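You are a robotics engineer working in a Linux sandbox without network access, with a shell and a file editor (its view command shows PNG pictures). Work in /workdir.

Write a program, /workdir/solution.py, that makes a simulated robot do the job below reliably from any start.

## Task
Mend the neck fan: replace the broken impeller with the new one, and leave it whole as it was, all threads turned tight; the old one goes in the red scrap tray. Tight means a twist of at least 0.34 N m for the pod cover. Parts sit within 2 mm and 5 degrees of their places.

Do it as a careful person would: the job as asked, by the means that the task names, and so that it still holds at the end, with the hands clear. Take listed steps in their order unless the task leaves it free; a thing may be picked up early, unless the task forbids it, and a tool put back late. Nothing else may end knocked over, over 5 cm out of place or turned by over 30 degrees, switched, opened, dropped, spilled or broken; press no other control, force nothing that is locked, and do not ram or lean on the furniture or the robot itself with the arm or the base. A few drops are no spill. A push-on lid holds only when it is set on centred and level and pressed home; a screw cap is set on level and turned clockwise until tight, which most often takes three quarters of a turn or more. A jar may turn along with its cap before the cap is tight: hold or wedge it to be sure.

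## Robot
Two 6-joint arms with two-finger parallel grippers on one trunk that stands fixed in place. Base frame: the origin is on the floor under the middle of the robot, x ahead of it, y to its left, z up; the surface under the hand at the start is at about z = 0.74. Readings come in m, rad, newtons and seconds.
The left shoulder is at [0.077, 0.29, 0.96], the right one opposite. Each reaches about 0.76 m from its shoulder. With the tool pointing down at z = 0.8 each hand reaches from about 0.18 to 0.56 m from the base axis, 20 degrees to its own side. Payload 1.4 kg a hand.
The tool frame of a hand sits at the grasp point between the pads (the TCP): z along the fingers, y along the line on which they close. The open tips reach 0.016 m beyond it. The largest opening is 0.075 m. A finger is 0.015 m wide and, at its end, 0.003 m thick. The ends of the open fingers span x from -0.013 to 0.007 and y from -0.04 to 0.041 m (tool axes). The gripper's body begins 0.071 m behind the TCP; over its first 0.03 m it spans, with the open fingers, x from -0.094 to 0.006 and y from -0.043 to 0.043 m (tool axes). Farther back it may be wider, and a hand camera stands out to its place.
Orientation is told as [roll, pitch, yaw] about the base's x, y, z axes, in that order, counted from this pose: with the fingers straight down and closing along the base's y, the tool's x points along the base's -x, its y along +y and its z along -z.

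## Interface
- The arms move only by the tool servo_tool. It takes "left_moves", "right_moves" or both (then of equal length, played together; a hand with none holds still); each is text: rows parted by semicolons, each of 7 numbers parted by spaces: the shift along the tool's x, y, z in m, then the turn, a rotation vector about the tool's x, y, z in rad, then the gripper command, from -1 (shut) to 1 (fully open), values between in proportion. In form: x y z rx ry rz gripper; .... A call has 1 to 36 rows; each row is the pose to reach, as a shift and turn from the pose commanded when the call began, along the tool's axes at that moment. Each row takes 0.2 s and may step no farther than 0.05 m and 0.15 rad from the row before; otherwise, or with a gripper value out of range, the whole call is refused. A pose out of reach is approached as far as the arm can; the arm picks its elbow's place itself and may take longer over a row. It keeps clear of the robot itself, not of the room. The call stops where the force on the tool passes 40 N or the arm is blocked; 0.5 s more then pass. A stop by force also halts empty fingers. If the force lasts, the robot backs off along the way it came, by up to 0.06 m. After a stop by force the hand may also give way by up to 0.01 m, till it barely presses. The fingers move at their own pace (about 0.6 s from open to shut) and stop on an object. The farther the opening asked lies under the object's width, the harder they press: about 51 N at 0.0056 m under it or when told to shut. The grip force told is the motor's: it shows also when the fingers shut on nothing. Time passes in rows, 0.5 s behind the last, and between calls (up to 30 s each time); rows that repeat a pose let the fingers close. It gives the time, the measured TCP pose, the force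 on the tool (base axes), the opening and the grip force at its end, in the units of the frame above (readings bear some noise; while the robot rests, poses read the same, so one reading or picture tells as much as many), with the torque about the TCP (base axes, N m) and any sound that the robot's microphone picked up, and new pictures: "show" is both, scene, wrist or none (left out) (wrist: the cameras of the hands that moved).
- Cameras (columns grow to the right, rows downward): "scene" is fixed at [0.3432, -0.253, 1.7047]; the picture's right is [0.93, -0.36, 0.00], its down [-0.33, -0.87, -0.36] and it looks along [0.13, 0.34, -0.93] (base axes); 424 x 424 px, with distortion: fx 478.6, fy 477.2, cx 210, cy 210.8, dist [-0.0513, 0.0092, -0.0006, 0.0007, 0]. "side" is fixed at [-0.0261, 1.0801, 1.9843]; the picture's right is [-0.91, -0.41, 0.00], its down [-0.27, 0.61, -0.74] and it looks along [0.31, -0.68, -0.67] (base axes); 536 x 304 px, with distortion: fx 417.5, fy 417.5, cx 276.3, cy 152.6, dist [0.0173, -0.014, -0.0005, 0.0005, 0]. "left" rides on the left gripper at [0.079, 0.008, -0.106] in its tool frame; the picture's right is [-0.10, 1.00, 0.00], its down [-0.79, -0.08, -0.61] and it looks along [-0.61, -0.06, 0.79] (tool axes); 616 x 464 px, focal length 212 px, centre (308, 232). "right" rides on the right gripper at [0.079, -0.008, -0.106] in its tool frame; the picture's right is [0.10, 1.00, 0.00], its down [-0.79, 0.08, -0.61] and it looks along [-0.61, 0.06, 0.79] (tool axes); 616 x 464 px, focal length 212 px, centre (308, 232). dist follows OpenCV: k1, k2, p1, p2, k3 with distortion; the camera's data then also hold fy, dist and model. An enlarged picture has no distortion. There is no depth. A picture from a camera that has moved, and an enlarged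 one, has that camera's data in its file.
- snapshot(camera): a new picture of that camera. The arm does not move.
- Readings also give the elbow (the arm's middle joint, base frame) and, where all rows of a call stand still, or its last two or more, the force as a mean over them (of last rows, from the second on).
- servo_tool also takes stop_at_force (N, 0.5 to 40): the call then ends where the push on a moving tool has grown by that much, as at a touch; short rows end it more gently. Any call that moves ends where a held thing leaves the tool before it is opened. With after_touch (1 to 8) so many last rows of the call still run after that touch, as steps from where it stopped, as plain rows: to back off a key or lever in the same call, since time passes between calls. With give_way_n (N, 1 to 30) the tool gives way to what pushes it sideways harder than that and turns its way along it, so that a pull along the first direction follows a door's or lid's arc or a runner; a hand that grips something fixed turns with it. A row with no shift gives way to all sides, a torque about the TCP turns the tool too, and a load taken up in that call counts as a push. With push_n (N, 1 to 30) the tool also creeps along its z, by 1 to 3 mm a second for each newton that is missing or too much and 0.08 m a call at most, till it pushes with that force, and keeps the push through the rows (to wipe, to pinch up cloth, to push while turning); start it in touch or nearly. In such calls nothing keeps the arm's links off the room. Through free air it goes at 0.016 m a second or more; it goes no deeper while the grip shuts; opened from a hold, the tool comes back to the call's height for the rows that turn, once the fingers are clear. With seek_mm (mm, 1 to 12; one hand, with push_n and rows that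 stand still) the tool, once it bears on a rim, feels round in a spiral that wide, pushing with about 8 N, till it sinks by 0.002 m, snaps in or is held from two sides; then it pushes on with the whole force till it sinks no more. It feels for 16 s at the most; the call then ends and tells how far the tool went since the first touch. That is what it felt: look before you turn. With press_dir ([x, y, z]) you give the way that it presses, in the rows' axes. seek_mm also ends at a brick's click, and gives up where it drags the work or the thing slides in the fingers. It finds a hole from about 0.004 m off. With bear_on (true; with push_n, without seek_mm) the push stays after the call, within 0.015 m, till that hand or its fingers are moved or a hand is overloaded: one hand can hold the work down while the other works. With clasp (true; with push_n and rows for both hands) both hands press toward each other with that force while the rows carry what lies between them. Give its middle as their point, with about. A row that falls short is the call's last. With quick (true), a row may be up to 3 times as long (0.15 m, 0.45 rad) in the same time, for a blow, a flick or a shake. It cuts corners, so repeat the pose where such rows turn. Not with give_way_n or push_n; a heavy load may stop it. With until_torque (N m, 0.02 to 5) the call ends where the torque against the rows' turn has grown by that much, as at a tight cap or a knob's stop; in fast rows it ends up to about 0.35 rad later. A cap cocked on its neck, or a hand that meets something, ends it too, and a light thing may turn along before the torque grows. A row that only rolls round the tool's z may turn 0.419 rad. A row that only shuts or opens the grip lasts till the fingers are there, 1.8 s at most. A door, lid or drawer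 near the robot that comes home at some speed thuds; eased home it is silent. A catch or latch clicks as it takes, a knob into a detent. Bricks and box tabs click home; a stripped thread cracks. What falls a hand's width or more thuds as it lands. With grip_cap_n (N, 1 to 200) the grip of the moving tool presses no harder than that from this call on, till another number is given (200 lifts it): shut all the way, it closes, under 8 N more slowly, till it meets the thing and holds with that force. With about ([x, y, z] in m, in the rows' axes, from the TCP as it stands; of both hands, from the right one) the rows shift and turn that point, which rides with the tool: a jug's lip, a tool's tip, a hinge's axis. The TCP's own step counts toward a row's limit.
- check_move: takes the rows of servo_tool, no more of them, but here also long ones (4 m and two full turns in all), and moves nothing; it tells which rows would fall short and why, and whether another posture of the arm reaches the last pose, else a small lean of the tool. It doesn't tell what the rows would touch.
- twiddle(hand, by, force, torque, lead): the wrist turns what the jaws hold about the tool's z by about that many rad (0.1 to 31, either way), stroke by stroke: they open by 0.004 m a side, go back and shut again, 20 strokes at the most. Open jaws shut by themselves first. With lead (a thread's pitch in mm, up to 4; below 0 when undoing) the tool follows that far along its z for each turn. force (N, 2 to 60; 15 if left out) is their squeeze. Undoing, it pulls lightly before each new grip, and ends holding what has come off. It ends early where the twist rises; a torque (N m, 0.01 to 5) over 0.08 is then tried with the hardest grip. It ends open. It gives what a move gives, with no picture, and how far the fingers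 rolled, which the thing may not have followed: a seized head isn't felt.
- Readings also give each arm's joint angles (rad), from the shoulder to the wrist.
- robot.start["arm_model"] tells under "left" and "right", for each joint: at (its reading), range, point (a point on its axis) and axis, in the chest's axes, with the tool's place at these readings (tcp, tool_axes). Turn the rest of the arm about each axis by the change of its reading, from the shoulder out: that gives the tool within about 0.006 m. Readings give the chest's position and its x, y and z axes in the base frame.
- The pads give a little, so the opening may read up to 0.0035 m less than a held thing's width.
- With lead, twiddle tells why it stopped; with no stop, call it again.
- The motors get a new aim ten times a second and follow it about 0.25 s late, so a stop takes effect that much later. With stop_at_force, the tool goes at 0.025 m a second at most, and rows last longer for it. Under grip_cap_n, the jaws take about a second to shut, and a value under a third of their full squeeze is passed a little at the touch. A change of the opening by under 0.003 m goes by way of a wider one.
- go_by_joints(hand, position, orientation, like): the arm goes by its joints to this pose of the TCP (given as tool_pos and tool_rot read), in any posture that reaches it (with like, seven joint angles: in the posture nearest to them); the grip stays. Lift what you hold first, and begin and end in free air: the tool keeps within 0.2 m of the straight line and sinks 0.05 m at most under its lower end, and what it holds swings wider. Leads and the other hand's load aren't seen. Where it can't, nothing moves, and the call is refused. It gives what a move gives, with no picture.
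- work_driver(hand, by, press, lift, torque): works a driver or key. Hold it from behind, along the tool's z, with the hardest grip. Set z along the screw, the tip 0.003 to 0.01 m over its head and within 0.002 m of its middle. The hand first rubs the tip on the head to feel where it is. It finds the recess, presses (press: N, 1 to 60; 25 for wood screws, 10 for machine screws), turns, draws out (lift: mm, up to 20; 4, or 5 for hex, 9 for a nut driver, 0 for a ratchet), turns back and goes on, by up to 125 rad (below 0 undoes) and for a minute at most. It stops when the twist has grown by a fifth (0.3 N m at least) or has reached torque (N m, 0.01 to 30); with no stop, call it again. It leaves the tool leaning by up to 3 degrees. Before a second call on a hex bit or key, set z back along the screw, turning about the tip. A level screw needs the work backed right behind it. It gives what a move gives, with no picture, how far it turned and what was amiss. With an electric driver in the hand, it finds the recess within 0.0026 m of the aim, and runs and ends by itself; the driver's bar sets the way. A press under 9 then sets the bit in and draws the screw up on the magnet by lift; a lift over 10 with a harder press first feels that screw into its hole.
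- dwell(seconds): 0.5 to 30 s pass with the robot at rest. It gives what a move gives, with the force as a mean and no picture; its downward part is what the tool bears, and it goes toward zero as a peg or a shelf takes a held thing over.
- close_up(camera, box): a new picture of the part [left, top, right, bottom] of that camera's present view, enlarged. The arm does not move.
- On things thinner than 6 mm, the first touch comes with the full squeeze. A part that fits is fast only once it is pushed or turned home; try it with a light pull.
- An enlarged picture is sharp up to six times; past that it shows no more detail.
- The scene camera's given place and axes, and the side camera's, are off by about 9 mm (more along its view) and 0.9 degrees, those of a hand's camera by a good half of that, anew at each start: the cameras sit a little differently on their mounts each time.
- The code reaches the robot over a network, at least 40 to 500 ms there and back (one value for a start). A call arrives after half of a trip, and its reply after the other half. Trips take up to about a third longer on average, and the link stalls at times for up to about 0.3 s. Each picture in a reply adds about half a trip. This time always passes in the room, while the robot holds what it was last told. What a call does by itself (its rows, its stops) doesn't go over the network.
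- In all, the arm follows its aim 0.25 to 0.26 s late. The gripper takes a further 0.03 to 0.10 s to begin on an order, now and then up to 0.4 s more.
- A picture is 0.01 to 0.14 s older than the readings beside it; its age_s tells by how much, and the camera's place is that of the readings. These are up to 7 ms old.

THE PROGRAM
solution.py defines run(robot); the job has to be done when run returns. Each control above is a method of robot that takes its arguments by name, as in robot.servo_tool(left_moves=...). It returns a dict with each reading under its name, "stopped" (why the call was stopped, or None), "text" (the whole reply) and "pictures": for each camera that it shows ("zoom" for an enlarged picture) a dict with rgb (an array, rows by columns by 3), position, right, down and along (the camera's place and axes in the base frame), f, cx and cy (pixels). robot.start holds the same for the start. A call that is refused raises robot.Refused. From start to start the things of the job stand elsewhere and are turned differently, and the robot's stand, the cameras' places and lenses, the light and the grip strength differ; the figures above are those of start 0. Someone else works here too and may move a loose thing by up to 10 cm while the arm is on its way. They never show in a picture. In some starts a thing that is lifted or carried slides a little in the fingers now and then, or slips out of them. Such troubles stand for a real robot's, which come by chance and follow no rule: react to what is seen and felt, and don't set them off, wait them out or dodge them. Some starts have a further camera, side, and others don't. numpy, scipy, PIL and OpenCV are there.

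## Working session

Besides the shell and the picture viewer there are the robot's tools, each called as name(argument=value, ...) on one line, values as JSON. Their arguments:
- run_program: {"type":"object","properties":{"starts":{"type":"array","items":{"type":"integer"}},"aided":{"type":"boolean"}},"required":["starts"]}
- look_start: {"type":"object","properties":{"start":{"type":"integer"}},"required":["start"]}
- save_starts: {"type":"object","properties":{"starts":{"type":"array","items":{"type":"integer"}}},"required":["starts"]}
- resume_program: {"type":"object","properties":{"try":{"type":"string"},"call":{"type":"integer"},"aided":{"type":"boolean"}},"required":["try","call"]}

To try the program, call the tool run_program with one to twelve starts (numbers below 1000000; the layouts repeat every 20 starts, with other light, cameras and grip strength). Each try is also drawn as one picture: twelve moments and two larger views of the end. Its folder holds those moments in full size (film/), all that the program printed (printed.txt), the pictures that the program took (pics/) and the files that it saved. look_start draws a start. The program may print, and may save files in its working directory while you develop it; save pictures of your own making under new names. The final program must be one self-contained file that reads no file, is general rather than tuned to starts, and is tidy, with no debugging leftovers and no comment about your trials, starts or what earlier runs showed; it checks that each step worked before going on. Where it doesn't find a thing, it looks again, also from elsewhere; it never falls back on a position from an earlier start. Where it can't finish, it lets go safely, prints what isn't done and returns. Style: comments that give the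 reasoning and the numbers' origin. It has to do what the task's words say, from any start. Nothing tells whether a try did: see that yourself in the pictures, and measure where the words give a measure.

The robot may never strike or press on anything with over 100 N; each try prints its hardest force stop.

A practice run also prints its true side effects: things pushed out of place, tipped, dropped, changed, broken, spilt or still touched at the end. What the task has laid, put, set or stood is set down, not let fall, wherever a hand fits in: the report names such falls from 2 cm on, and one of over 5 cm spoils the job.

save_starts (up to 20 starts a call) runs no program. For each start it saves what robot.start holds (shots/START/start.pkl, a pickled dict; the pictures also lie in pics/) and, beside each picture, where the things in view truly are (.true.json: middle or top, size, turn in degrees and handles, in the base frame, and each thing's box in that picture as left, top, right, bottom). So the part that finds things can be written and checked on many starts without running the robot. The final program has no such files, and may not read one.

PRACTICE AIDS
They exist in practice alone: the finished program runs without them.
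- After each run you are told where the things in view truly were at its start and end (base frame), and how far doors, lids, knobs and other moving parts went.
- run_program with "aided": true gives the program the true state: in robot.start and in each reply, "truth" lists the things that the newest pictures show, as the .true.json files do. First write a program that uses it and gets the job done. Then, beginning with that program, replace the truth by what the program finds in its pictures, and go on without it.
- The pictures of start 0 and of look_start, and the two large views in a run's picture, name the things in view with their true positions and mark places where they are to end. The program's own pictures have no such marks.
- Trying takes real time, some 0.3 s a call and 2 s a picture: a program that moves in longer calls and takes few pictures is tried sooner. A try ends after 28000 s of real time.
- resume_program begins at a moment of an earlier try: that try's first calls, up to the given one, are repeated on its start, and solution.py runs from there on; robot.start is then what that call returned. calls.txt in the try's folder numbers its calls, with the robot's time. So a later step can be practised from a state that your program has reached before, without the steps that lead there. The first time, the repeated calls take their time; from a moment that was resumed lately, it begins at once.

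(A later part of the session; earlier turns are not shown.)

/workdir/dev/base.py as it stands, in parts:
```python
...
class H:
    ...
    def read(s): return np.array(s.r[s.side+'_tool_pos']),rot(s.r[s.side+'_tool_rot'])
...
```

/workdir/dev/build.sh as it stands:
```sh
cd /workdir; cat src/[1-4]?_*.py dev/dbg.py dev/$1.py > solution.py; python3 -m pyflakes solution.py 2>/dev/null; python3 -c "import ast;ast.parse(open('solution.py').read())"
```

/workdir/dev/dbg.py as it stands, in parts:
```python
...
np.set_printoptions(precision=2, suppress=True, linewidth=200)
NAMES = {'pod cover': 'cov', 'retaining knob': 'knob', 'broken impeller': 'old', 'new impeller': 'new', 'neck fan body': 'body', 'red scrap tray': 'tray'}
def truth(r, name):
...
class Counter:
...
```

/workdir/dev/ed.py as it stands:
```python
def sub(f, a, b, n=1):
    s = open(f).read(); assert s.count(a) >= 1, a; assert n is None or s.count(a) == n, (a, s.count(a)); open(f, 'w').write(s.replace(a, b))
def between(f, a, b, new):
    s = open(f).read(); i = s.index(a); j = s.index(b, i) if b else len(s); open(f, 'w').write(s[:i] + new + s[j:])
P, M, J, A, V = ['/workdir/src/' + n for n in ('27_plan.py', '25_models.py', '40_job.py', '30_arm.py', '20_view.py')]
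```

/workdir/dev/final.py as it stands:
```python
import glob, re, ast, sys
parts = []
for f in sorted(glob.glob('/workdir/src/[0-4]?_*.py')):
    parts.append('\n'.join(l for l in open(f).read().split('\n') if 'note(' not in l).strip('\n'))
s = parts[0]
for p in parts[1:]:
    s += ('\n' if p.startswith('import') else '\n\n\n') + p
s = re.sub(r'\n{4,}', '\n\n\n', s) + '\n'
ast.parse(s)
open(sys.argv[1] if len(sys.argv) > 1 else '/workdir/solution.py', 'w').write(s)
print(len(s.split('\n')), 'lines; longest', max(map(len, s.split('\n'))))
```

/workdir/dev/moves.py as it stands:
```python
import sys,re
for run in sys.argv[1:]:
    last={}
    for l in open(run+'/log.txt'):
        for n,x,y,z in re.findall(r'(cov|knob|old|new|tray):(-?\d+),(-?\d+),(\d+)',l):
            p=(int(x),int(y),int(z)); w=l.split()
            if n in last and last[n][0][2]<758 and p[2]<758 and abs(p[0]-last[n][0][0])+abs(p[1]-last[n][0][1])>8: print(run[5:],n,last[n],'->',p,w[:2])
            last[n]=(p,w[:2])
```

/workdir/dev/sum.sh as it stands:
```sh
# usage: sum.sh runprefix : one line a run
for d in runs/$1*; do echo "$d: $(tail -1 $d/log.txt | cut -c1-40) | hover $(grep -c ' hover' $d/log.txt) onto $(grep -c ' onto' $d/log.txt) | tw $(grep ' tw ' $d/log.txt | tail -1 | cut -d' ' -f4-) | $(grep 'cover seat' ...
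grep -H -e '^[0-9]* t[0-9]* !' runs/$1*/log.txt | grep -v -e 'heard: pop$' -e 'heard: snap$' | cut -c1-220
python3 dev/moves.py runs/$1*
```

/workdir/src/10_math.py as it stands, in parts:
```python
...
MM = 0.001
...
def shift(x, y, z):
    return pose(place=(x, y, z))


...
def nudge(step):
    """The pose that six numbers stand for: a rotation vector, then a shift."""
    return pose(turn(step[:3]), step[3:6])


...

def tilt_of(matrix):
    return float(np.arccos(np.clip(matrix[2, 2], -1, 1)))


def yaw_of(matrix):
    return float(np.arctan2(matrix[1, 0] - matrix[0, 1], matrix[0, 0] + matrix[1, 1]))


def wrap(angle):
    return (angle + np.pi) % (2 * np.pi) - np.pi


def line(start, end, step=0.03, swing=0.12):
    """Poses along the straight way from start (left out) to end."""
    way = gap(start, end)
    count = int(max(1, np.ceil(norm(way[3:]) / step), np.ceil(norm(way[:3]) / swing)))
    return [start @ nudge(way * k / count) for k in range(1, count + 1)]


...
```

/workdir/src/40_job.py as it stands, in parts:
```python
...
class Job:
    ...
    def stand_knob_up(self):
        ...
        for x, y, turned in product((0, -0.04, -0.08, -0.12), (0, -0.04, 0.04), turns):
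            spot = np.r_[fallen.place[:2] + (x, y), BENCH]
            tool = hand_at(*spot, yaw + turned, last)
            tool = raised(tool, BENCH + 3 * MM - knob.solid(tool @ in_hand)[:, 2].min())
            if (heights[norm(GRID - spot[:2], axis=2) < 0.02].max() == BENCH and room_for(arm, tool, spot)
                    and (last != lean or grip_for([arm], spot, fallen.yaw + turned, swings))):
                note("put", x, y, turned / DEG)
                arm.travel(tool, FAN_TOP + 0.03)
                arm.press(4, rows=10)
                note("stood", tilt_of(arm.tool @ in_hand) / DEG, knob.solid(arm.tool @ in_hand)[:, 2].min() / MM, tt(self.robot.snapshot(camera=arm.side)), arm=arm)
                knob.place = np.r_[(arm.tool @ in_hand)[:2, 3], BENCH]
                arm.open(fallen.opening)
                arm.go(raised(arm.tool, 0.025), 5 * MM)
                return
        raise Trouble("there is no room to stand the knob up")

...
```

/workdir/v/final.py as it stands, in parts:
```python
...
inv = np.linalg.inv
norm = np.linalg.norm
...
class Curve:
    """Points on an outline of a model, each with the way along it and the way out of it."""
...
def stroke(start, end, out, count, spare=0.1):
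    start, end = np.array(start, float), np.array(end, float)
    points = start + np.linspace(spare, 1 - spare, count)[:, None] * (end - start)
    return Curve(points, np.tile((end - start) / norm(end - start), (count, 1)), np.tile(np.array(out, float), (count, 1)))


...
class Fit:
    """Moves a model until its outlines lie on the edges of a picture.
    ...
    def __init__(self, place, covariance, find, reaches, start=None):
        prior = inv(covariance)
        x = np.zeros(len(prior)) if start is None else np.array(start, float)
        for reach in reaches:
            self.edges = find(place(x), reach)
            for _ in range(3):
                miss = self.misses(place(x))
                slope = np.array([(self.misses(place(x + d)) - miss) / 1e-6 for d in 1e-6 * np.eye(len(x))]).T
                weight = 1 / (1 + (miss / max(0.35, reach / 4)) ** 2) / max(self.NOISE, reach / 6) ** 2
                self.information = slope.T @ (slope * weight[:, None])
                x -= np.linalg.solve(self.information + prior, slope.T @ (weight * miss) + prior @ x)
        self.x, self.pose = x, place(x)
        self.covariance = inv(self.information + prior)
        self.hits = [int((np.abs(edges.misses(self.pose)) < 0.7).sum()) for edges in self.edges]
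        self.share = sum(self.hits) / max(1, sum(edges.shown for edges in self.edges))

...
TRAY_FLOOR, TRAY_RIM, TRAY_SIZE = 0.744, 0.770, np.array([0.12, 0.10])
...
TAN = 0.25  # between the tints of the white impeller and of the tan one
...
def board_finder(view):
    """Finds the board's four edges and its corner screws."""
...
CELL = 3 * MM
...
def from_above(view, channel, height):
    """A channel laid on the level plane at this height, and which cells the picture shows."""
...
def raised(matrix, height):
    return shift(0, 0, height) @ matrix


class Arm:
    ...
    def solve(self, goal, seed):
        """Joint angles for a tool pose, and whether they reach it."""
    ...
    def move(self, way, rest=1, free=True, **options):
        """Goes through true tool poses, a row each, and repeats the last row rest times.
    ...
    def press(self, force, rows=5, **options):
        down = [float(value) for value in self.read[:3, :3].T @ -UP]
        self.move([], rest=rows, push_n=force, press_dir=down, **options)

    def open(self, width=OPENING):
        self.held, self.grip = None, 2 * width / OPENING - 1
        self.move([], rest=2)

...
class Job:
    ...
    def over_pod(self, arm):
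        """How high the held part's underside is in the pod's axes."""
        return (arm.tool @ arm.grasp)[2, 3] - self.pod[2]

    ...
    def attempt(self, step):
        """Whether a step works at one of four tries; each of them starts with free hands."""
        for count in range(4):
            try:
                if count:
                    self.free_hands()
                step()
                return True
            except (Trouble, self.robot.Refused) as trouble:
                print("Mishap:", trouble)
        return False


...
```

```bash
cd /workdir; cp -r src old/src_v6; cat > src/00_doc.py <<'E'
"""Mends the neck fan: the pod beside the NG tag gets the new impeller, and the broken one goes in the red tray.

The cover is unscrewed and the knob pulled off, and both are stood on the bench. Then the impellers are
changed, the knob is pressed home and the cover is screwed tight.

The shaft leaves about 1 mm of room, while the arms' readings are off by several millimetres and degrees.
So each arm first learns its errors by looking at the fan's board. After that, every grip and every fit is
steered by close-ups of the hand's camera, in which outlines of known size are fitted to the edges; the
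part in the hand and the pod are measured in the same picture, so that what errors remain cancel.
Each step checks its result, and after a mishap it is begun again from what is then seen.
"""
E
python3 - <<'E'
exec(open('/workdir/dev/ed.py').read())
sub(V, "        self.covariance = inv(self.information + prior)\n", "")
sub(V, '''    return Curve(points, np.tile((end - start) / norm(end - start), (count, 1)), np.tile(np.array(out, float), (count, 1)))''',
'''    return Curve(points, *(np.tile(way, (count, 1)) for way in ((end - start) / norm(end - start), np.array(out))))''')
sub(J, "arm.press(4, rows=10)", "arm.press(3, rows=7)")
sub(J, "except (Trouble, self.robot.Refused) as trouble:", "except (Trouble, self.robot.Refused, ValueError) as trouble:  # the last: a fit that broke down")
E
python3 dev/final.py v/final.py; awk 'length > 120 {print FILENAME": "FNR": "$0}' v/final.py; python3 - <<'E'
import ast, collections
src = open('/workdir/v/final.py').read(); t = ast.parse(src)
loads = collections.Counter(); defs = set()
for n in ast.walk(t):
    if isinstance(n, ast.Name) and isinstance(n.ctx, ast.Load): loads[n.id] += 1
    if isinstance(n, ast.Attribute) and isinstance(n.ctx, ast.Load): loads[n.attr] += 1
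    if isinstance(n, ast.Name) and isinstance(n.ctx, ast.Store): defs.add(n.id)
    if isinstance(n, ast.Attribute) and isinstance(n.ctx, ast.Store): defs.add(n.attr)
    if isinstance(n, (ast.FunctionDef, ast.ClassDef)): defs.add(n.name)
print('never read:', [d for d in defs if not loads[d]])
for f in ast.walk(t):
    if isinstance(f, ast.FunctionDef):
        st = {n.id for n in ast.walk(f) if isinstance(n, ast.Name) and isinstance(n.ctx, ast.Store)} | {a.arg for a in f.args.args}
        ld = {n.id for n in ast.walk(f) if isinstance(n, ast.Name) and isinstance(n.ctx, ast.Load)}
        u = st - ld - {'_', 'self'}
        if u: print(f.name, u)
E
```

```text
1684 lines; longest 129
v/final.py: 444:     """Whether the knob's end with these axes is the hollow one: its shade varies by a third, the top's hardly at all."""
v/final.py: 577:     area = from_above(view, (view.yellow > TAN) & (view.red < view.yellow + 0.2), TRAY_RIM - 5 * MM)[0][inside].sum() * CELL ** 2
v/final.py: 699:         joints, reached = self.solve(shift(*-self.errors[6:9]) @ goal @ inv(nudge(self.errors[9:])), seed + self.errors[:6])
v/final.py: 952:             fit = Fit(lambda x: inv(tool @ nudge(x) @ arm.mount) @ self.fan, 2 * doubt, board_finder(view), reaches, start)
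v/final.py: 1283:         """Carries the held part to a place, slowly and just clear of what is on the way: a slip is then a short fall."""
v/final.py: 1550:             arm.move(line(arm.tool, raised(arm.tool, -min(room, self.over_pod(arm) - new.seat - MM)), 3 * MM), free=False)
never read: ['__init__', 'run', 'wrap', '_', '__getitem__', '__add__', 'tilt_of']
cover_marks {'eye'}
```

```bash
cd /workdir; python3 - <<'E'
exec(open('/workdir/dev/ed.py').read())
between('/workdir/src/10_math.py', 'def tilt_of', 'def yaw_of', '')
between('/workdir/src/10_math.py', 'def wrap', 'def line', '')
s = open('dev/dbg.py').read()
open('dev/dbg.py', 'w').write(s.replace("NAMES = {", "def tilt_of(m): return float(np.arccos(np.clip(m[2, 2], -1, 1)))\ndef wrap(a): return (a + np.pi) % (2 * np.pi) - np.pi\nNAMES = {", 1))
sub(M, '''Whether the knob's end with these axes is the hollow one: its shade varies by a third, the top's hardly at all.''', '''Whether this end of the knob is the hollow one: its shade varies by a third, the top's hardly at all.''')
sub(P, '''    area = from_above(view, (view.yellow > TAN) & (view.red < view.yellow + 0.2), TRAY_RIM - 5 * MM)[0][inside].sum() * CELL ** 2
''', '''    tan = (view.yellow > TAN) & (view.red < view.yellow + 0.2)
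    area = from_above(view, tan, TRAY_RIM - 5 * MM)[0][inside].sum() * CELL ** 2
''')
sub(A, '''        joints, reached = self.solve(shift(*-self.errors[6:9]) @ goal @ inv(nudge(self.errors[9:])), seed + self.errors[:6])
''', '''        """The joint readings at which the tool truly has this pose, and whether there are any."""
        goal = shift(*-self.errors[6:9]) @ goal @ inv(nudge(self.errors[9:]))
        joints, reached = self.solve(goal, seed + self.errors[:6])
''')
sub(J, '''            fit = Fit(lambda x: inv(tool @ nudge(x) @ arm.mount) @ self.fan, 2 * doubt, board_finder(view), reaches, start)
''', '''            fit = Fit(lambda x: inv(tool @ nudge(x) @ arm.mount) @ self.fan,
                      2 * doubt, board_finder(view), reaches, start)
''')
sub(J, '''Carries the held part to a place, slowly and just clear of what is on the way: a slip is then a short fall.''', '''Carries the held part slowly and just clear of what is on the way, so that a slip is a short fall.''')
sub(J, '''            arm.move(line(arm.tool, raised(arm.tool, -min(room, self.over_pod(arm) - new.seat - MM)), 3 * MM), free=False)
''', '''            depth = min(room, self.over_pod(arm) - new.seat - MM)
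            arm.move(line(arm.tool, raised(arm.tool, -depth), 3 * MM), free=False)
''')
E
python3 dev/final.py v/final.py; sh dev/build.sh r0; cat dev/r0.py; grep -n "tilt_of\|wrap(" v/final.py
```

```text
1681 lines; longest 120
```

run_program(starts=[160,161,162,163,164,165,166,167,168,169,170,171], aided=true)

```text
start 160: the program ran to its end; ended at 351 s after 243 calls; force stops 0; side effects: none; picture: runs/047_start160/film.png
truly, at the start (base frame, m): new impeller middle [0.411, -0.193, 0.752], turned -52.0 degrees; pod cover middle [0.455, 0.073, 0.78], turned -90.0 degrees; broken impeller middle [0.455, 0.073, 0.768], turned -90.0 degrees; red scrap tray top [0.591, -0.053, 0.744], turned -34.0 degrees; pink fan box middle [0.385, -0.276, 0.778], turned -91.0 degrees; yellow key middle [0.363, 0.525, 0.745], turned -90.0 degrees; white key middle [0.363, 0.58, 0.745], turned -90.0 degrees; purple fan box middle [0.385, -0.362, 0.778], turned -90.0 degrees; blue cell middle [0.453, 0.523, 0.754], turned -90.0 degrees; strap eye middle [0.356, 0.635, 0.749], turned -90.0 degrees; red scrap tray middle [0.591, -0.053, 0.755], turned -34.0 degrees; key board middle [0.453, 0.612, 0.758], turned -90.0 degrees; scent pad middle [0.503, 0.455, 0.745], turned -90.0 degrees; neck fan body middle [0.522, 0.135, 0.769], turned -90.0 degrees; white lead box middle [0.398, -0.441, 0.76], turned -89.0 degrees; shipping label middle [0.568, -0.39, 0.815], turned -90.0 degrees
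truly, at the end (base frame, m): new impeller middle [0.454, 0.073, 0.768], turned -28.0 degrees; retaining knob middle [0.454, 0.073, 0.778], turned -88.0 degrees; pod cover middle [0.454, 0.073, 0.78], turned 14.0 degrees; broken impeller middle [0.595, -0.056, 0.756], turned -108.0 degrees; red scrap tray top [0.591, -0.053, 0.744], turned -34.0 degrees; purple fan box middle [0.385, -0.362, 0.778], turned -90.0 degrees; pink fan box middle [0.385, -0.276, 0.778], turned -91.0 degrees; white lead box middle [0.398, -0.441, 0.76], turned -89.0 degrees; blue cell middle [0.453, 0.523, 0.754], turned -90.0 degrees; scent pad middle [0.503, 0.455, 0.745], turned -90.0 degrees; fan carton left bottom flap middle [0.35, -0.6, 0.749], turned to 0.0 degrees (shut 90.0, open 0.0); shipping label middle [0.568, -0.39, 0.815], turned -90.0 degrees; fan carton front bottom flap middle [0.347, -0.62, 0.742], turned to 0.0 degrees (shut 90.0, open 0.0); strap eye middle [0.356, 0.635, 0.749], turned -90.0 degrees; fan carton left wall middle [0.448, -0.6, 0.749], turned to 2.0 degrees (shut 90.0, open 0.0); key board middle [0.453, 0.612, 0.758], turned -90.0 degrees
truly, parts that move: fan carton left bottom flap turns from 90 (shut) to 0 (open) degrees: 0 at the start, 0 to 0 on the way, 0 at the end; fan carton front bottom flap turns from 90 (shut) to 0 (open) degrees: 0 at the start, 0 to 0 on the way, 0 at the end; fan carton left wall turns from 90 (shut) to 0 (open) degrees: 2 at the start, 2 to 2 on the way, 2 at the end; fan carton left top flap turns from 90 (shut) to 0 (open) degrees: 0 at the start, 0 to 0 on the way, 0 at the end

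start 161: the program ran to its end; ended at 378 s after 224 calls; force stops 0; side effects: none; picture: runs/047_start161/film.png
truly, at the start (base frame, m): new impeller middle [0.312, -0.146, 0.752], turned 43.0 degrees; pod cover middle [0.455, -0.027, 0.78], turned -90.0 degrees; broken impeller middle [0.455, -0.027, 0.768], turned -90.0 degrees; red scrap tray top [0.531, -0.19, 0.744], turned -89.0 degrees; pink fan box middle [0.385, -0.376, 0.778], turned -91.0 degrees; purple fan box middle [0.385, -0.462, 0.778], turned -90.0 degrees; red scrap tray middle [0.531, -0.19, 0.755], turned -89.0 degrees; neck fan body middle [0.522, 0.035, 0.769], turned -90.0 degrees; white lead box middle [0.398, -0.541, 0.76], turned -89.0 degrees; shipping label middle [0.568, -0.49, 0.815], turned -90.0 degrees; yellow key middle [0.363, 0.425, 0.745], turned -90.0 degrees; scent pad middle [0.503, 0.355, 0.745], turned -90.0 degrees; label feeder middle [0.594, -0.49, 0.777], turned -90.0 degrees
truly, at the end (base frame, m): new impeller middle [0.454, -0.027, 0.768], turned 46.0 degrees; retaining knob middle [0.454, -0.027, 0.778], turned -91.0 degrees; pod cover middle [0.454, -0.027, 0.78], turned 16.0 degrees; broken impeller middle [0.531, -0.19, 0.756], turned -112.0 degrees; red scrap tray top [0.531, -0.19, 0.744], turned -89.0 degrees; pink fan box middle [0.385, -0.376, 0.778], turned -91.0 degrees; yellow key middle [0.363, 0.425, 0.745], turned -90.0 degrees; purple fan box middle [0.385, -0.462, 0.778], turned -90.0 degrees; white key middle [0.363, 0.48, 0.745], turned -90.0 degrees; blue cell middle [0.453, 0.423, 0.754], turned -90.0 degrees; white lead box middle [0.398, -0.541, 0.76], turned -89.0 degrees; scent pad middle [0.503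, 0.355, 0.745], turned -90.0 degrees; shipping label middle [0.568, -0.49, 0.815], turned -90.0 degrees; red scrap tray middle [0.531, -0.19, 0.755], turned -89.0 degrees; scent cap middle [0.568, 0.355, 0.745], turned -90.0 degrees; small rotor middle [0.568, 0.44, 0.751], turned -90.0 degrees
truly, parts that move: fan carton left bottom flap turns from 90 (shut) to 0 (open) degrees: 0 at the start, 0 to 0 on the way, 0 at the end; fan carton front bottom flap turns from 90 (shut) to 0 (open) degrees: 0 at the start, 0 to 0 on the way, 0 at the end; fan carton left wall turns from 90 (shut) to 0 (open) degrees: 2 at the start, 2 to 2 on the way, 2 at the end

start 162: the program ran to its end; ended at 398 s after 256 calls; force stops 0; side effects: none; picture: runs/047_start162/film.png
truly, at the start (base frame, m): new impeller middle [0.416, -0.053, 0.752], turned -107.0 degrees; pod cover middle [0.455, 0.023, 0.78], turned -90.0 degrees; broken impeller middle [0.455, 0.023, 0.768], turned -90.0 degrees; red scrap tray top [0.563, -0.17, 0.744], turned -73.0 degrees; pink fan box middle [0.385, -0.326, 0.778], turned -91.0 degrees; neck fan body middle [0.522, 0.085, 0.769], turned -90.0 degrees; purple fan box middle [0.385, -0.412, 0.778], turned -90.0 degrees; red scrap tray middle [0.563, -0.17, 0.755], turned -73.0 degrees; scent pad middle [0.503, 0.405, 0.745], turned -90.0 degrees; yellow key middle [0.363, 0.475, 0.745], turned -90.0 degrees; white lead box middle [0.398, -0.491, 0.76], turned -89.0 degrees; shipping label middle [0.568, -0.44, 0.815], turned -90.0 degrees; blue cell middle [0.453, 0.473, 0.754], turned -90.0 degrees; scent cap middle [0.568, 0.405, 0.745], turned -90.0 degrees
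truly, at the end (base frame, m): new impeller middle [0.454, 0.023, 0.768], turned -102.0 degrees; retaining knob middle [0.454, 0.023, 0.778], turned -79.0 degrees; pod cover middle [0.454, 0.023, 0.78], turned 29.0 degrees; broken impeller middle [0.563, -0.171, 0.756], turned -114.0 degrees; red scrap tray top [0.563, -0.17, 0.744], turned -73.0 degrees; pink fan box middle [0.385, -0.326, 0.778], turned -91.0 degrees; purple fan box middle [0.385, -0.412, 0.778], turned -90.0 degrees; white lead box middle [0.398, -0.491, 0.76], turned -89.0 degrees; blue cell middle [0.453, 0.473, 0.754], turned -90.0 degrees; scent pad middle [0.503, 0.405, 0.745], turned -90.0 degrees; key board middle [0.453, 0.562, 0.758], turned -90.0 degrees; shipping label middle [0.568, -0.44, 0.815], turned -90.0 degrees; scent cap middle [0.568, 0.405, 0.745], turned -90.0 degrees; fan carton left bottom flap middle [0.35, -0.65, 0.749], turned to 0.0 degrees (shut 90.0, open 0.0); small rotor middle [0.568, 0.49, 0.751], turned -90.0 degrees; label feeder middle [0.594, -0.44, 0.777], turned -90.0 degrees
truly, parts that move: fan carton left bottom flap turns from 90 (shut) to 0 (open) degrees: 0 at the start, 0 to 0 on the way, 0 at the end; fan carton front bottom flap turns from 90 (shut) to 0 (open) degrees: 0 at the start, 0 to 0 on the way, 0 at the end; fan carton left wall turns from 90 (shut) to 0 (open) degrees: 2 at the start, 2 to 2 on the way, 2 at the end

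start 163: the program ran to its end; ended at 348 s after 215 calls; force stops 0; side effects: none; picture: runs/047_start163/film.png
truly, at the start (base frame, m): new impeller middle [0.367, 0.03, 0.752], turned -85.0 degrees; pod cover middle [0.455, 0.123, 0.78], turned -90.0 degrees; broken impeller middle [0.455, 0.123, 0.768], turned -90.0 degrees; red scrap tray top [0.543, 0.0, 0.744], turned 16.0 degrees; pink fan box middle [0.385, -0.226, 0.778], turned -91.0 degrees; neck fan body middle [0.522, 0.185, 0.769], turned -90.0 degrees; purple fan box middle [0.385, -0.312, 0.778], turned -90.0 degrees; red scrap tray middle [0.543, 0.0, 0.755], turned 16.0 degrees; white lead box middle [0.398, -0.391, 0.76], turned -89.0 degrees; scent pad middle [0.503, 0.505, 0.745], turned -90.0 degrees; shipping label middle [0.568, -0.34, 0.815], turned -90.0 degrees; yellow key middle [0.363, 0.575, 0.745], turned -90.0 degrees; scent cap middle [0.568, 0.505, 0.745], turned -90.0 degrees; blue cell middle [0.453, 0.573, 0.754], turned -90.0 degrees
truly, at the end (base frame, m): new impeller middle [0.454, 0.123, 0.768], turned -72.0 degrees; retaining knob middle [0.454, 0.123, 0.778], turned -87.0 degrees; pod cover middle [0.454, 0.123, 0.78], turned 16.0 degrees; broken impeller middle [0.544, -0.001, 0.756], turned -97.0 degrees; red scrap tray top [0.543, 0.0, 0.744], turned 16.0 degrees; purple fan box middle [0.385, -0.312, 0.778], turned -90.0 degrees; white lead box middle [0.398, -0.391, 0.76], turned -89.0 degrees; pink fan box middle [0.385, -0.226, 0.778], turned -91.0 degrees; fan carton left bottom flap middle [0.351, -0.55, 0.749], turned to 0.0 degrees (shut 90.0, open 0.0); fan carton front bottom flap middle [0.347, -0.57, 0.742], turned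 to 0.0 degrees (shut 90.0, open 0.0); shipping label middle [0.568, -0.34, 0.815], turned -90.0 degrees; fan carton left wall middle [0.448, -0.55, 0.749], turned to 2.0 degrees (shut 90.0, open 0.0); scent pad middle [0.503, 0.505, 0.745], turned -90.0 degrees; fan carton middle [0.448, -0.57, 0.742], turned -90.0 degrees; label feeder middle [0.594, -0.34, 0.777], turned -90.0 degrees; neck fan body middle [0.522, 0.183, 0.769], turned -92.0 degrees
truly, parts that move: fan carton left bottom flap turns from 90 (shut) to 0 (open) degrees: 0 at the start, 0 to 0 on the way, 0 at the end; fan carton front bottom flap turns from 90 (shut) to 0 (open) degrees: 0 at the start, 0 to 0 on the way, 0 at the end; fan carton left wall turns from 90 (shut) to 0 (open) degrees: 2 at the start, 2 to 2 on the way, 2 at the end; fan carton left top flap turns from 90 (shut) to 0 (open) degrees: 0 at the start, 0 to 0 on the way, 0 at the end

start 164: the program ran to its end; ended at 362 s after 231 calls; force stops 0; side effects: none; picture: runs/047_start164/film.png
truly, at the start (base frame, m): new impeller middle [0.328, -0.103, 0.752], turned -34.0 degrees; pod cover middle [0.455, 0.023, 0.78], turned -90.0 degrees; broken impeller middle [0.455, 0.023, 0.768], turned -90.0 degrees; red scrap tray top [0.512, -0.112, 0.744], turned 105.0 degrees; neck fan body middle [0.522, 0.085, 0.769], turned -90.0 degrees; pink fan box middle [0.385, -0.326, 0.778], turned -91.0 degrees; red scrap tray middle [0.512, -0.112, 0.755], turned 105.0 degrees; purple fan box middle [0.385, -0.412, 0.778], turned -90.0 degrees; scent pad middle [0.503, 0.405, 0.745], turned -90.0 degrees; white lead box middle [0.398, -0.491, 0.76], turned -89.0 degrees; yellow key middle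 [0.363, 0.475, 0.745], turned -90.0 degrees; shipping label middle [0.568, -0.44, 0.815], turned -90.0 degrees
truly, at the end (base frame, m): new impeller middle [0.454, 0.023, 0.768], turned -18.0 degrees; retaining knob middle [0.454, 0.023, 0.778], turned -85.0 degrees; pod cover middle [0.454, 0.023, 0.78], turned -5.0 degrees; broken impeller middle [0.512, -0.112, 0.756], turned -106.0 degrees; red scrap tray top [0.512, -0.112, 0.744], turned 105.0 degrees; purple fan box middle [0.385, -0.412, 0.778], turned -90.0 degrees; pink fan box middle [0.385, -0.326, 0.778], turned -91.0 degrees; white lead box middle [0.398, -0.491, 0.76], turned -89.0 degrees; blue cell middle [0.453, 0.473, 0.754], turned -90.0 degrees; scent pad middle [0.503, 0.405, 0.745], turned -90.0 degrees; shipping label middle [0.568, -0.44, 0.815], turned -90.0 degrees; fan carton left bottom flap middle [0.35, -0.65, 0.749], turned to 0.0 degrees (shut 90.0, open 0.0); scent cap middle [0.568, 0.405, 0.745], turned -90.0 degrees; fan carton front bottom flap middle [0.347, -0.67, 0.742], turned to 0.0 degrees (shut 90.0, open 0.0); label feeder middle [0.594, -0.44, 0.777], turned -90.0 degrees; small rotor middle [0.568, 0.49, 0.751], turned -90.0 degrees
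truly, parts that move: fan carton left bottom flap turns from 90 (shut) to 0 (open) degrees: 0 at the start, 0 to 0 on the way, 0 at the end; fan carton front bottom flap turns from 90 (shut) to 0 (open) degrees: 0 at the start, 0 to 0 on the way, 0 at the end; fan carton left wall turns from 90 (shut) to 0 (open) degrees: 2 at the start, 2 to 2 on the way, 2 at the end; fan carton left top flap turns from 90 (shut) to 0 (open) degrees: 0 at the start, 0 to 0 on the way, 0 at the end

start 165: the program ran to its end; ended at 350 s after 214 calls; force stops 0; side effects: none; picture: runs/047_start165/film.png
truly, at the start (base frame, m): new impeller middle [0.319, -0.065, 0.752], turned -59.0 degrees; pod cover middle [0.455, -0.027, 0.78], turned -90.0 degrees; broken impeller middle [0.455, -0.027, 0.768], turned -90.0 degrees; red scrap tray top [0.538, -0.173, 0.744], turned 30.0 degrees; pink fan box middle [0.385, -0.376, 0.778], turned -91.0 degrees; neck fan body middle [0.522, 0.035, 0.769], turned -90.0 degrees; red scrap tray middle [0.538, -0.173, 0.755], turned 30.0 degrees; purple fan box middle [0.385, -0.462, 0.778], turned -90.0 degrees; yellow key middle [0.363, 0.425, 0.745], turned -90.0 degrees; scent pad middle [0.503, 0.355, 0.745], turned -90.0 degrees
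truly, at the end (base frame, m): new impeller middle [0.454, -0.027, 0.768], turned -67.0 degrees; retaining knob middle [0.454, -0.027, 0.778], turned -92.0 degrees; pod cover middle [0.454, -0.027, 0.78], turned 16.0 degrees; broken impeller middle [0.54, -0.173, 0.756], turned -110.0 degrees; red scrap tray top [0.538, -0.173, 0.744], turned 30.0 degrees; pink fan box middle [0.385, -0.376, 0.778], turned -91.0 degrees; yellow key middle [0.363, 0.425, 0.745], turned -90.0 degrees; purple fan box middle [0.385, -0.462, 0.778], turned -90.0 degrees; blue cell middle [0.453, 0.423, 0.754], turned -90.0 degrees; white lead box middle [0.398, -0.541, 0.76], turned -89.0 degrees; scent pad middle [0.503, 0.355, 0.745], turned -90.0 degrees; shipping label middle [0.568, -0.49, 0.815], turned -90.0 degrees; scent cap middle [0.568, 0.355, 0.745], turned -90.0 degrees; small rotor middle [0.568, 0.44, 0.751], turned -90.0 degrees; red scrap tray middle [0.538, -0.173, 0.755], turned 30.0 degrees; round motor middle [0.568, 0.525, 0.754], turned -90.0 degrees
truly, parts that move: fan carton left bottom flap turns from 90 (shut) to 0 (open) degrees: 0 at the start, 0 to 0 on the way, 0 at the end; fan carton front bottom flap turns from 90 (shut) to 0 (open) degrees: 0 at the start, 0 to 0 on the way, 0 at the end; fan carton left wall turns from 90 (shut) to 0 (open) degrees: 2 at the start, 2 to 2 on the way, 2 at the end

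start 166: the program ran to its end; ended at 351 s after 239 calls; force stops 0; side effects: none; picture: runs/047_start166/film.png
truly, at the start (base frame, m): new impeller middle [0.386, 0.012, 0.752], turned 174.0 degrees; pod cover middle [0.455, 0.073, 0.78], turned -90.0 degrees; broken impeller middle [0.455, 0.073, 0.768], turned -90.0 degrees; red scrap tray top [0.583, -0.076, 0.744], turned -70.0 degrees; pink fan box middle [0.385, -0.276, 0.778], turned -91.0 degrees; neck fan body middle [0.522, 0.135, 0.769], turned -90.0 degrees; purple fan box middle [0.385, -0.362, 0.778], turned -90.0 degrees; red scrap tray middle [0.583, -0.076, 0.755], turned -70.0 degrees; scent pad middle [0.503, 0.455, 0.745], turned -90.0 degrees; yellow key middle [0.363, 0.525, 0.745], turned -90.0 degrees; white lead box middle [0.398, -0.441, 0.76], turned -89.0 degrees
truly, at the end (base frame, m): new impeller middle [0.454, 0.073, 0.768], turned -170.0 degrees; retaining knob middle [0.454, 0.073, 0.778], turned -89.0 degrees; pod cover middle [0.454, 0.073, 0.78], turned 17.0 degrees; broken impeller middle [0.584, -0.077, 0.756], turned -109.0 degrees; red scrap tray top [0.583, -0.076, 0.744], turned -70.0 degrees; purple fan box middle [0.385, -0.362, 0.778], turned -90.0 degrees; pink fan box middle [0.385, -0.276, 0.778], turned -91.0 degrees; white lead box middle [0.398, -0.441, 0.76], turned -89.0 degrees; fan carton left bottom flap middle [0.351, -0.6, 0.749], turned to 0.0 degrees (shut 90.0, open 0.0); blue cell middle [0.453, 0.523, 0.754], turned -90.0 degrees; scent pad middle [0.503, 0.455, 0.745], turned -90.0 degrees; shipping label middle [0.568, -0.39, 0.815], turned -90.0 degrees; fan carton front bottom flap middle [0.347, -0.62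, 0.742], turned to 0.0 degrees (shut 90.0, open 0.0); fan carton left wall middle [0.448, -0.6, 0.749], turned to 2.0 degrees (shut 90.0, open 0.0); fan carton middle [0.448, -0.62, 0.742], turned -90.0 degrees; label feeder middle [0.594, -0.39, 0.777], turned -90.0 degrees
truly, parts that move: fan carton left bottom flap turns from 90 (shut) to 0 (open) degrees: 0 at the start, 0 to 0 on the way, 0 at the end; fan carton front bottom flap turns from 90 (shut) to 0 (open) degrees: 0 at the start, 0 to 0 on the way, 0 at the end; fan carton left wall turns from 90 (shut) to 0 (open) degrees: 2 at the start, 2 to 2 on the way, 2 at the end; fan carton left top flap turns from 90 (shut) to 0 (open) degrees: 0 at the start, 0 to 0 on the way, 0 at the end; fan carton front top flap turns from 90 (shut) to 0 (open) degrees: 0 at the start, 0 to 0 on the way, 0 at the end

start 167: the program ran to its end; ended at 352 s after 222 calls; force stops 0; side effects: none; picture: runs/047_start167/film.png
truly, at the start (base frame, m): new impeller middle [0.428, 0.1, 0.752], turned -150.0 degrees; pod cover middle [0.505, 0.023, 0.78], turned -90.0 degrees; broken impeller middle [0.505, 0.023, 0.768], turned -90.0 degrees; red scrap tray top [0.539, -0.163, 0.744], turned -120.0 degrees; pink fan box middle [0.435, -0.326, 0.778], turned -91.0 degrees; red scrap tray middle [0.539, -0.163, 0.755], turned -120.0 degrees; neck fan body middle [0.572, 0.085, 0.769], turned -90.0 degrees; purple fan box middle [0.435, -0.412, 0.778], turned -90.0 degrees; yellow key middle [0.413, 0.475, 0.745], turned -90.0 degrees; scent pad middle [0.553, 0.405, 0.745], turned -90.0 degrees; blue cell middle [0.503, 0.473, 0.754], turned -90.0 degrees; scent cap middle [0.618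, 0.405, 0.745], turned -90.0 degrees; white key middle [0.413, 0.53, 0.745], turned -90.0 degrees; white lead box middle [0.448, -0.491, 0.76], turned -89.0 degrees
truly, at the end (base frame, m): new impeller middle [0.504, 0.023, 0.768], turned -155.0 degrees; retaining knob middle [0.504, 0.023, 0.778], turned -86.0 degrees; pod cover middle [0.504, 0.023, 0.78], turned 16.0 degrees; broken impeller middle [0.537, -0.165, 0.756], turned -111.0 degrees; red scrap tray top [0.539, -0.163, 0.744], turned -120.0 degrees; pink fan box middle [0.435, -0.326, 0.778], turned -91.0 degrees; purple fan box middle [0.435, -0.412, 0.778], turned -90.0 degrees; white lead box middle [0.448, -0.491, 0.76], turned -89.0 degrees; blue cell middle [0.503, 0.473, 0.754], turned -90.0 degrees; scent pad middle [0.553, 0.405, 0.745], turned -90.0 degrees; key board middle [0.503, 0.562, 0.758], turned -90.0 degrees; shipping label middle [0.618, -0.44, 0.815], turned -90.0 degrees; fan carton left bottom flap middle [0.4, -0.65, 0.749], turned to 0.0 degrees (shut 90.0, open 0.0); red scrap tray middle [0.539, -0.163, 0.755], turned -120.0 degrees; fan carton front bottom flap middle [0.397, -0.67, 0.742], turned to 0.0 degrees (shut 90.0, open 0.0); scent cap middle [0.618, 0.405, 0.745], turned -90.0 degrees
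truly, parts that move: fan carton left bottom flap turns from 90 (shut) to 0 (open) degrees: 0 at the start, 0 to 0 on the way, 0 at the end; fan carton front bottom flap turns from 90 (shut) to 0 (open) degrees: 0 at the start, 0 to 0 on the way, 0 at the end; fan carton left wall turns from 90 (shut) to 0 (open) degrees: 2 at the start, 2 to 2 on the way, 2 at the end

start 168: the program ran to its end; ended at 348 s after 238 calls; force stops 0; side effects: none; picture: runs/047_start168/film.png
truly, at the start (base frame, m): new impeller middle [0.379, 0.002, 0.752], turned 75.0 degrees; pod cover middle [0.405, 0.123, 0.78], turned -90.0 degrees; broken impeller middle [0.405, 0.123, 0.768], turned -90.0 degrees; red scrap tray top [0.508, -0.022, 0.744], turned -98.0 degrees; pink fan box middle [0.335, -0.226, 0.778], turned -91.0 degrees; neck fan body middle [0.472, 0.185, 0.769], turned -90.0 degrees; purple fan box middle [0.335, -0.312, 0.778], turned -90.0 degrees; red scrap tray middle [0.508, -0.022, 0.755], turned -98.0 degrees; white lead box middle [0.348, -0.391, 0.76], turned -89.0 degrees; shipping label middle [0.518, -0.34, 0.815], turned -90.0 degrees; scent pad middle [0.453, 0.505, 0.745], turned -90.0 degrees; scent cap middle [0.518, 0.505, 0.745], turned -90.0 degrees; yellow key middle [0.313, 0.575, 0.745], turned -90.0 degrees; label feeder middle [0.544, -0.34, 0.777], turned -90.0 degrees; blue cell middle [0.403, 0.573, 0.754], turned -90.0 degrees
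truly, at the end (base frame, m): new impeller middle [0.405, 0.123, 0.768], turned 88.0 degrees; retaining knob middle [0.405, 0.123, 0.778], turned -88.0 degrees; pod cover middle [0.405, 0.123, 0.78], turned 16.0 degrees; broken impeller middle [0.51, -0.023, 0.756], turned -108.0 degrees; red scrap tray top [0.508, -0.022, 0.744], turned -98.0 degrees; purple fan box middle [0.335, -0.312, 0.778], turned -90.0 degrees; white lead box middle [0.348, -0.391, 0.76], turned -89.0 degrees; pink fan box middle [0.335, -0.226, 0.778], turned -91.0 degrees; fan carton left bottom flap middle [0.301, -0.55, 0.749], turned to 0.0 degrees (shut 90.0, open 0.0); shipping label middle [0.518, -0.34, 0.815], turned -90.0 degrees; fan carton front bottom flap middle [0.297, -0.57, 0.742], turned to 0.0 degrees (shut 90.0, open 0.0); fan carton left wall middle [0.398, -0.55, 0.749], turned to 2.0 degrees (shut 90.0, open 0.0); yellow key middle [0.313, 0.575, 0.745], turned -90.0 degrees; fan carton middle [0.398, -0.57, 0.742], turned -90.0 degrees; scent pad middle [0.453, 0.505, 0.745], turned -90.0 degrees; label feeder middle [0.544, -0.34, 0.777], turned -90.0 degrees
truly, parts that move: fan carton left bottom flap turns from 90 (shut) to 0 (open) degrees: 0 at the start, 0 to 0 on the way, 0 at the end; fan carton front bottom flap turns from 90 (shut) to 0 (open) degrees: 0 at the start, 0 to 0 on the way, 0 at the end; fan carton left wall turns from 90 (shut) to 0 (open) degrees: 2 at the start, 2 to 2 on the way, 2 at the end; fan carton left top flap turns from 90 (shut) to 0 (open) degrees: 0 at the start, 0 to 0 on the way, 0 at the end; fan carton front top flap turns from 90 (shut) to 0 (open) degrees: 0 at the start, 0 to 0 on the way, 0 at the end

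start 169: the program ran to its end; ended at 367 s after 236 calls; force stops 0; side effects: none; picture: runs/047_start169/film.png
truly, at the start (base frame, m): new impeller middle [0.331, 0.001, 0.752], turned 114.0 degrees; pod cover middle [0.455, 0.023, 0.78], turned -90.0 degrees; broken impeller middle [0.455, 0.023, 0.768], turned -90.0 degrees; red scrap tray top [0.477, -0.114, 0.744], turned 90.0 degrees; red scrap tray middle [0.477, -0.114, 0.755], turned 90.0 degrees; pink fan box middle [0.385, -0.326, 0.778], turned -91.0 degrees; neck fan body middle [0.522, 0.085, 0.769], turned -90.0 degrees; purple fan box middle [0.385, -0.412, 0.778], turned -90.0 degrees; scent pad middle [0.503, 0.405, 0.745], turned -90.0 degrees; yellow key middle [0.363, 0.475, 0.745], turned -90.0 degrees; blue cell middle [0.453, 0.473, 0.754], turned -90.0 degrees; scent cap middle [0.568, 0.405, 0.745], turned -90.0 degrees; white lead box middle [0.398, -0.491, 0.76], turned -89.0 degrees; shipping label middle [0.568, -0.44, 0.815], turned -90.0 degrees; white key middle [0.363, 0.53, 0.745], turned -90.0 degrees
truly, at the end (base frame, m): new impeller middle [0.454, 0.023, 0.768], turned 124.0 degrees; retaining knob middle [0.454, 0.023, 0.778], turned -80.0 degrees; pod cover middle [0.454, 0.023, 0.78], turned -15.0 degrees; broken impeller middle [0.475, -0.118, 0.756], turned -104.0 degrees; red scrap tray top [0.477, -0.114, 0.744], turned 90.0 degrees; pink fan box middle [0.385, -0.326, 0.778], turned -91.0 degrees; purple fan box middle [0.385, -0.412, 0.778], turned -90.0 degrees; white lead box middle [0.398, -0.491, 0.76], turned -89.0 degrees; blue cell middle [0.453, 0.473, 0.754], turned -90.0 degrees; scent pad middle [0.503, 0.405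, 0.745], turned -90.0 degrees; shipping label middle [0.568, -0.44, 0.815], turned -90.0 degrees; fan carton left bottom flap middle [0.35, -0.65, 0.749], turned to 0.0 degrees (shut 90.0, open 0.0); scent cap middle [0.568, 0.405, 0.745], turned -90.0 degrees; red scrap tray middle [0.477, -0.114, 0.755], turned 90.0 degrees; small rotor middle [0.568, 0.49, 0.751], turned -90.0 degrees; label feeder middle [0.594, -0.44, 0.777], turned -90.0 degrees
truly, parts that move: fan carton left bottom flap turns from 90 (shut) to 0 (open) degrees: 0 at the start, 0 to 0 on the way, 0 at the end; fan carton front bottom flap turns from 90 (shut) to 0 (open) degrees: 0 at the start, 0 to 0 on the way, 0 at the end; fan carton left wall turns from 90 (shut) to 0 (open) degrees: 2 at the start, 2 to 2 on the way, 2 at the end

start 170: the program ran to its end; ended at 376 s after 219 calls; force stops 0; side effects: none; picture: runs/047_start170/film.png
truly, at the start (base frame, m): new impeller middle [0.379, -0.089, 0.752], turned 108.0 degrees; pod cover middle [0.505, -0.077, 0.78], turned -90.0 degrees; broken impeller middle [0.505, -0.077, 0.768], turned -90.0 degrees; red scrap tray top [0.47, -0.266, 0.744], turned 98.0 degrees; red scrap tray middle [0.47, -0.266, 0.755], turned 98.0 degrees; pink fan box middle [0.435, -0.426, 0.778], turned -91.0 degrees; purple fan box middle [0.435, -0.512, 0.778], turned -90.0 degrees; neck fan body middle [0.572, -0.015, 0.769], turned -90.0 degrees; yellow key middle [0.413, 0.375, 0.745], turned -90.0 degrees; white lead box middle [0.448, -0.591, 0.76], turned -89.0 degrees
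truly, at the end (base frame, m): new impeller middle [0.504, -0.077, 0.768], turned 99.0 degrees; retaining knob middle [0.504, -0.077, 0.778], turned -92.0 degrees; pod cover middle [0.504, -0.077, 0.78], turned 18.0 degrees; broken impeller middle [0.471, -0.267, 0.756], turned -111.0 degrees; red scrap tray top [0.47, -0.266, 0.744], turned 98.0 degrees; pink fan box middle [0.435, -0.426, 0.778], turned -91.0 degrees; purple fan box middle [0.435, -0.512, 0.778], turned -90.0 degrees; red scrap tray middle [0.47, -0.266, 0.755], turned 98.0 degrees; blue cell middle [0.503, 0.373, 0.754], turned -90.0 degrees; key board middle [0.503, 0.462, 0.758], turned -90.0 degrees; white lead box middle [0.448, -0.591, 0.76], turned -89.0 degrees; scent pad middle [0.553, 0.305, 0.745], turned -90.0 degrees; small rotor middle [0.618, 0.39, 0.751], turned -90.0 degrees; scent cap middle [0.618, 0.305, 0.745], turned -90.0 degrees; shipping label middle [0.618, -0.54, 0.815], turned -90.0 degrees; round motor middle [0.618, 0.475, 0.754], turned -90.0 degrees

start 171: the program ran to its end; ended at 462 s after 236 calls; force stops 0; side effects: none; picture: runs/047_start171/film.png
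truly, at the start (base frame, m): new impeller middle [0.377, -0.065, 0.752], turned 140.0 degrees; pod cover middle [0.455, 0.073, 0.78], turned -90.0 degrees; broken impeller middle [0.455, 0.073, 0.768], turned -90.0 degrees; red scrap tray top [0.557, -0.091, 0.744], turned -123.0 degrees; pink fan box middle [0.385, -0.276, 0.778], turned -91.0 degrees; neck fan body middle [0.522, 0.135, 0.769], turned -90.0 degrees; red scrap tray middle [0.557, -0.091, 0.755], turned -123.0 degrees; purple fan box middle [0.385, -0.362, 0.778], turned -90.0 degrees; scent pad middle [0.503, 0.455, 0.745], turned -90.0 degrees; yellow key middle [0.363, 0.525, 0.745], turned -90.0 degrees
truly, at the end (base frame, m): new impeller middle [0.454, 0.073, 0.768], turned 158.0 degrees; retaining knob middle [0.454, 0.073, 0.778], turned -87.0 degrees; pod cover middle [0.454, 0.073, 0.78], turned 30.0 degrees; broken impeller middle [0.555, -0.093, 0.756], turned -111.0 degrees; red scrap tray top [0.557, -0.091, 0.744], turned -123.0 degrees; purple fan box middle [0.385, -0.362, 0.778], turned -90.0 degrees; pink fan box middle [0.385, -0.276, 0.778], turned -91.0 degrees; white lead box middle [0.398, -0.441, 0.76], turned -89.0 degrees; blue cell middle [0.453, 0.523, 0.754], turned -90.0 degrees; scent pad middle [0.503, 0.455, 0.745], turned -90.0 degrees; shipping label middle [0.568, -0.39, 0.815], turned -90.0 degrees; fan carton left bottom flap middle [0.35, -0.6, 0.749], turned to 0.0 degrees (shut 90.0, open 0.0); strap eye middle [0.356, 0.635, 0.749], turned -90.0 degrees; fan carton front bottom flap middle [0.347, -0.62, 0.742], turned to 0.0 degrees (shut 90.0, open 0.0); key board middle [0.453, 0.612, 0.758], turned -90.0 degrees; scent cap middle [0.568, 0.455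, 0.745], turned -90.0 degrees
truly, parts that move: fan carton left bottom flap turns from 90 (shut) to 0 (open) degrees: 0 at the start, 0 to 0 on the way, 0 at the end; fan carton front bottom flap turns from 90 (shut) to 0 (open) degrees: 0 at the start, 0 to 0 on the way, 0 at the end; fan carton left wall turns from 90 (shut) to 0 (open) degrees: 2 at the start, 2 to 2 on the way, 2 at the end; fan carton left top flap turns from 90 (shut) to 0 (open) degrees: 0 at the start, 0 to 0 on the way, 0 at the end
```

```bash
cd /workdir && sh dev/sum.sh 047 2>&1 | head -80
```

```text
runs/047_start160: 242 t346 CHECKPOINT c7 | hover 26 onto 2 | tw 100 0.97 | [-4.14 -1.08  1.24] | 
runs/047_start161: 223 t374 CHECKPOINT c7 | hover 25 onto 2 | tw 98 0.71 | [-1.46 -1.03  0.97] | 
runs/047_start162: 255 t394 CHECKPOINT c7 | hover 33 onto 2 | tw 100 0.74 | [-4.16 -0.62  0.49] | 
runs/047_start163: 214 t343 CHECKPOINT c7 | hover 20 onto 2 | tw 98 0.66 | [-3.68 -0.42  0.76] | 
runs/047_start164: 230 t358 CHECKPOINT c7 | hover 23 onto 2 | tw 100 0.89 | [-1.83 -2.2   1.25] | 
runs/047_start165: 213 t346 CHECKPOINT c7 | hover 21 onto 2 | tw 98 0.66 | [-1.11 -1.93  1.02] | 
runs/047_start166: 238 t346 CHECKPOINT c7 | hover 26 onto 2 | tw 98 0.82 | [-3.42 -0.9   0.6 ] | 
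runs/047_start167: 221 t348 CHECKPOINT c7 | hover 19 onto 2 | tw 98 0.7 | [-2.92 -0.7   0.84] | 
runs/047_start168: 237 t343 CHECKPOINT c7 | hover 28 onto 2 | tw 98 0.67 | [-1.5  -0.53  0.43] | 
runs/047_start169: 232 t360 CHECKPOINT c7 | hover 20 onto 2 | tw 104 0.79 | [-1.54 -2.91  1.54] | 
runs/047_start170: 218 t372 CHECKPOINT c7 | hover 21 onto 2 | tw 100 0.96 | [-2.7  -1.38  0.96] | 
runs/047_start171: 235 t457 CHECKPOINT c7 | hover 27 onto 2 | tw 98 0.64 | [-3.37 -0.56  0.68] | 
047_start169 cov ((355, 79, 752), ['170', 't266']) -> (306, 27, 752) ['173', 't277']
047_start169 cov ((306, 27, 752), ['173', 't277']) -> (291, 12, 752) ['179', 't289']
```

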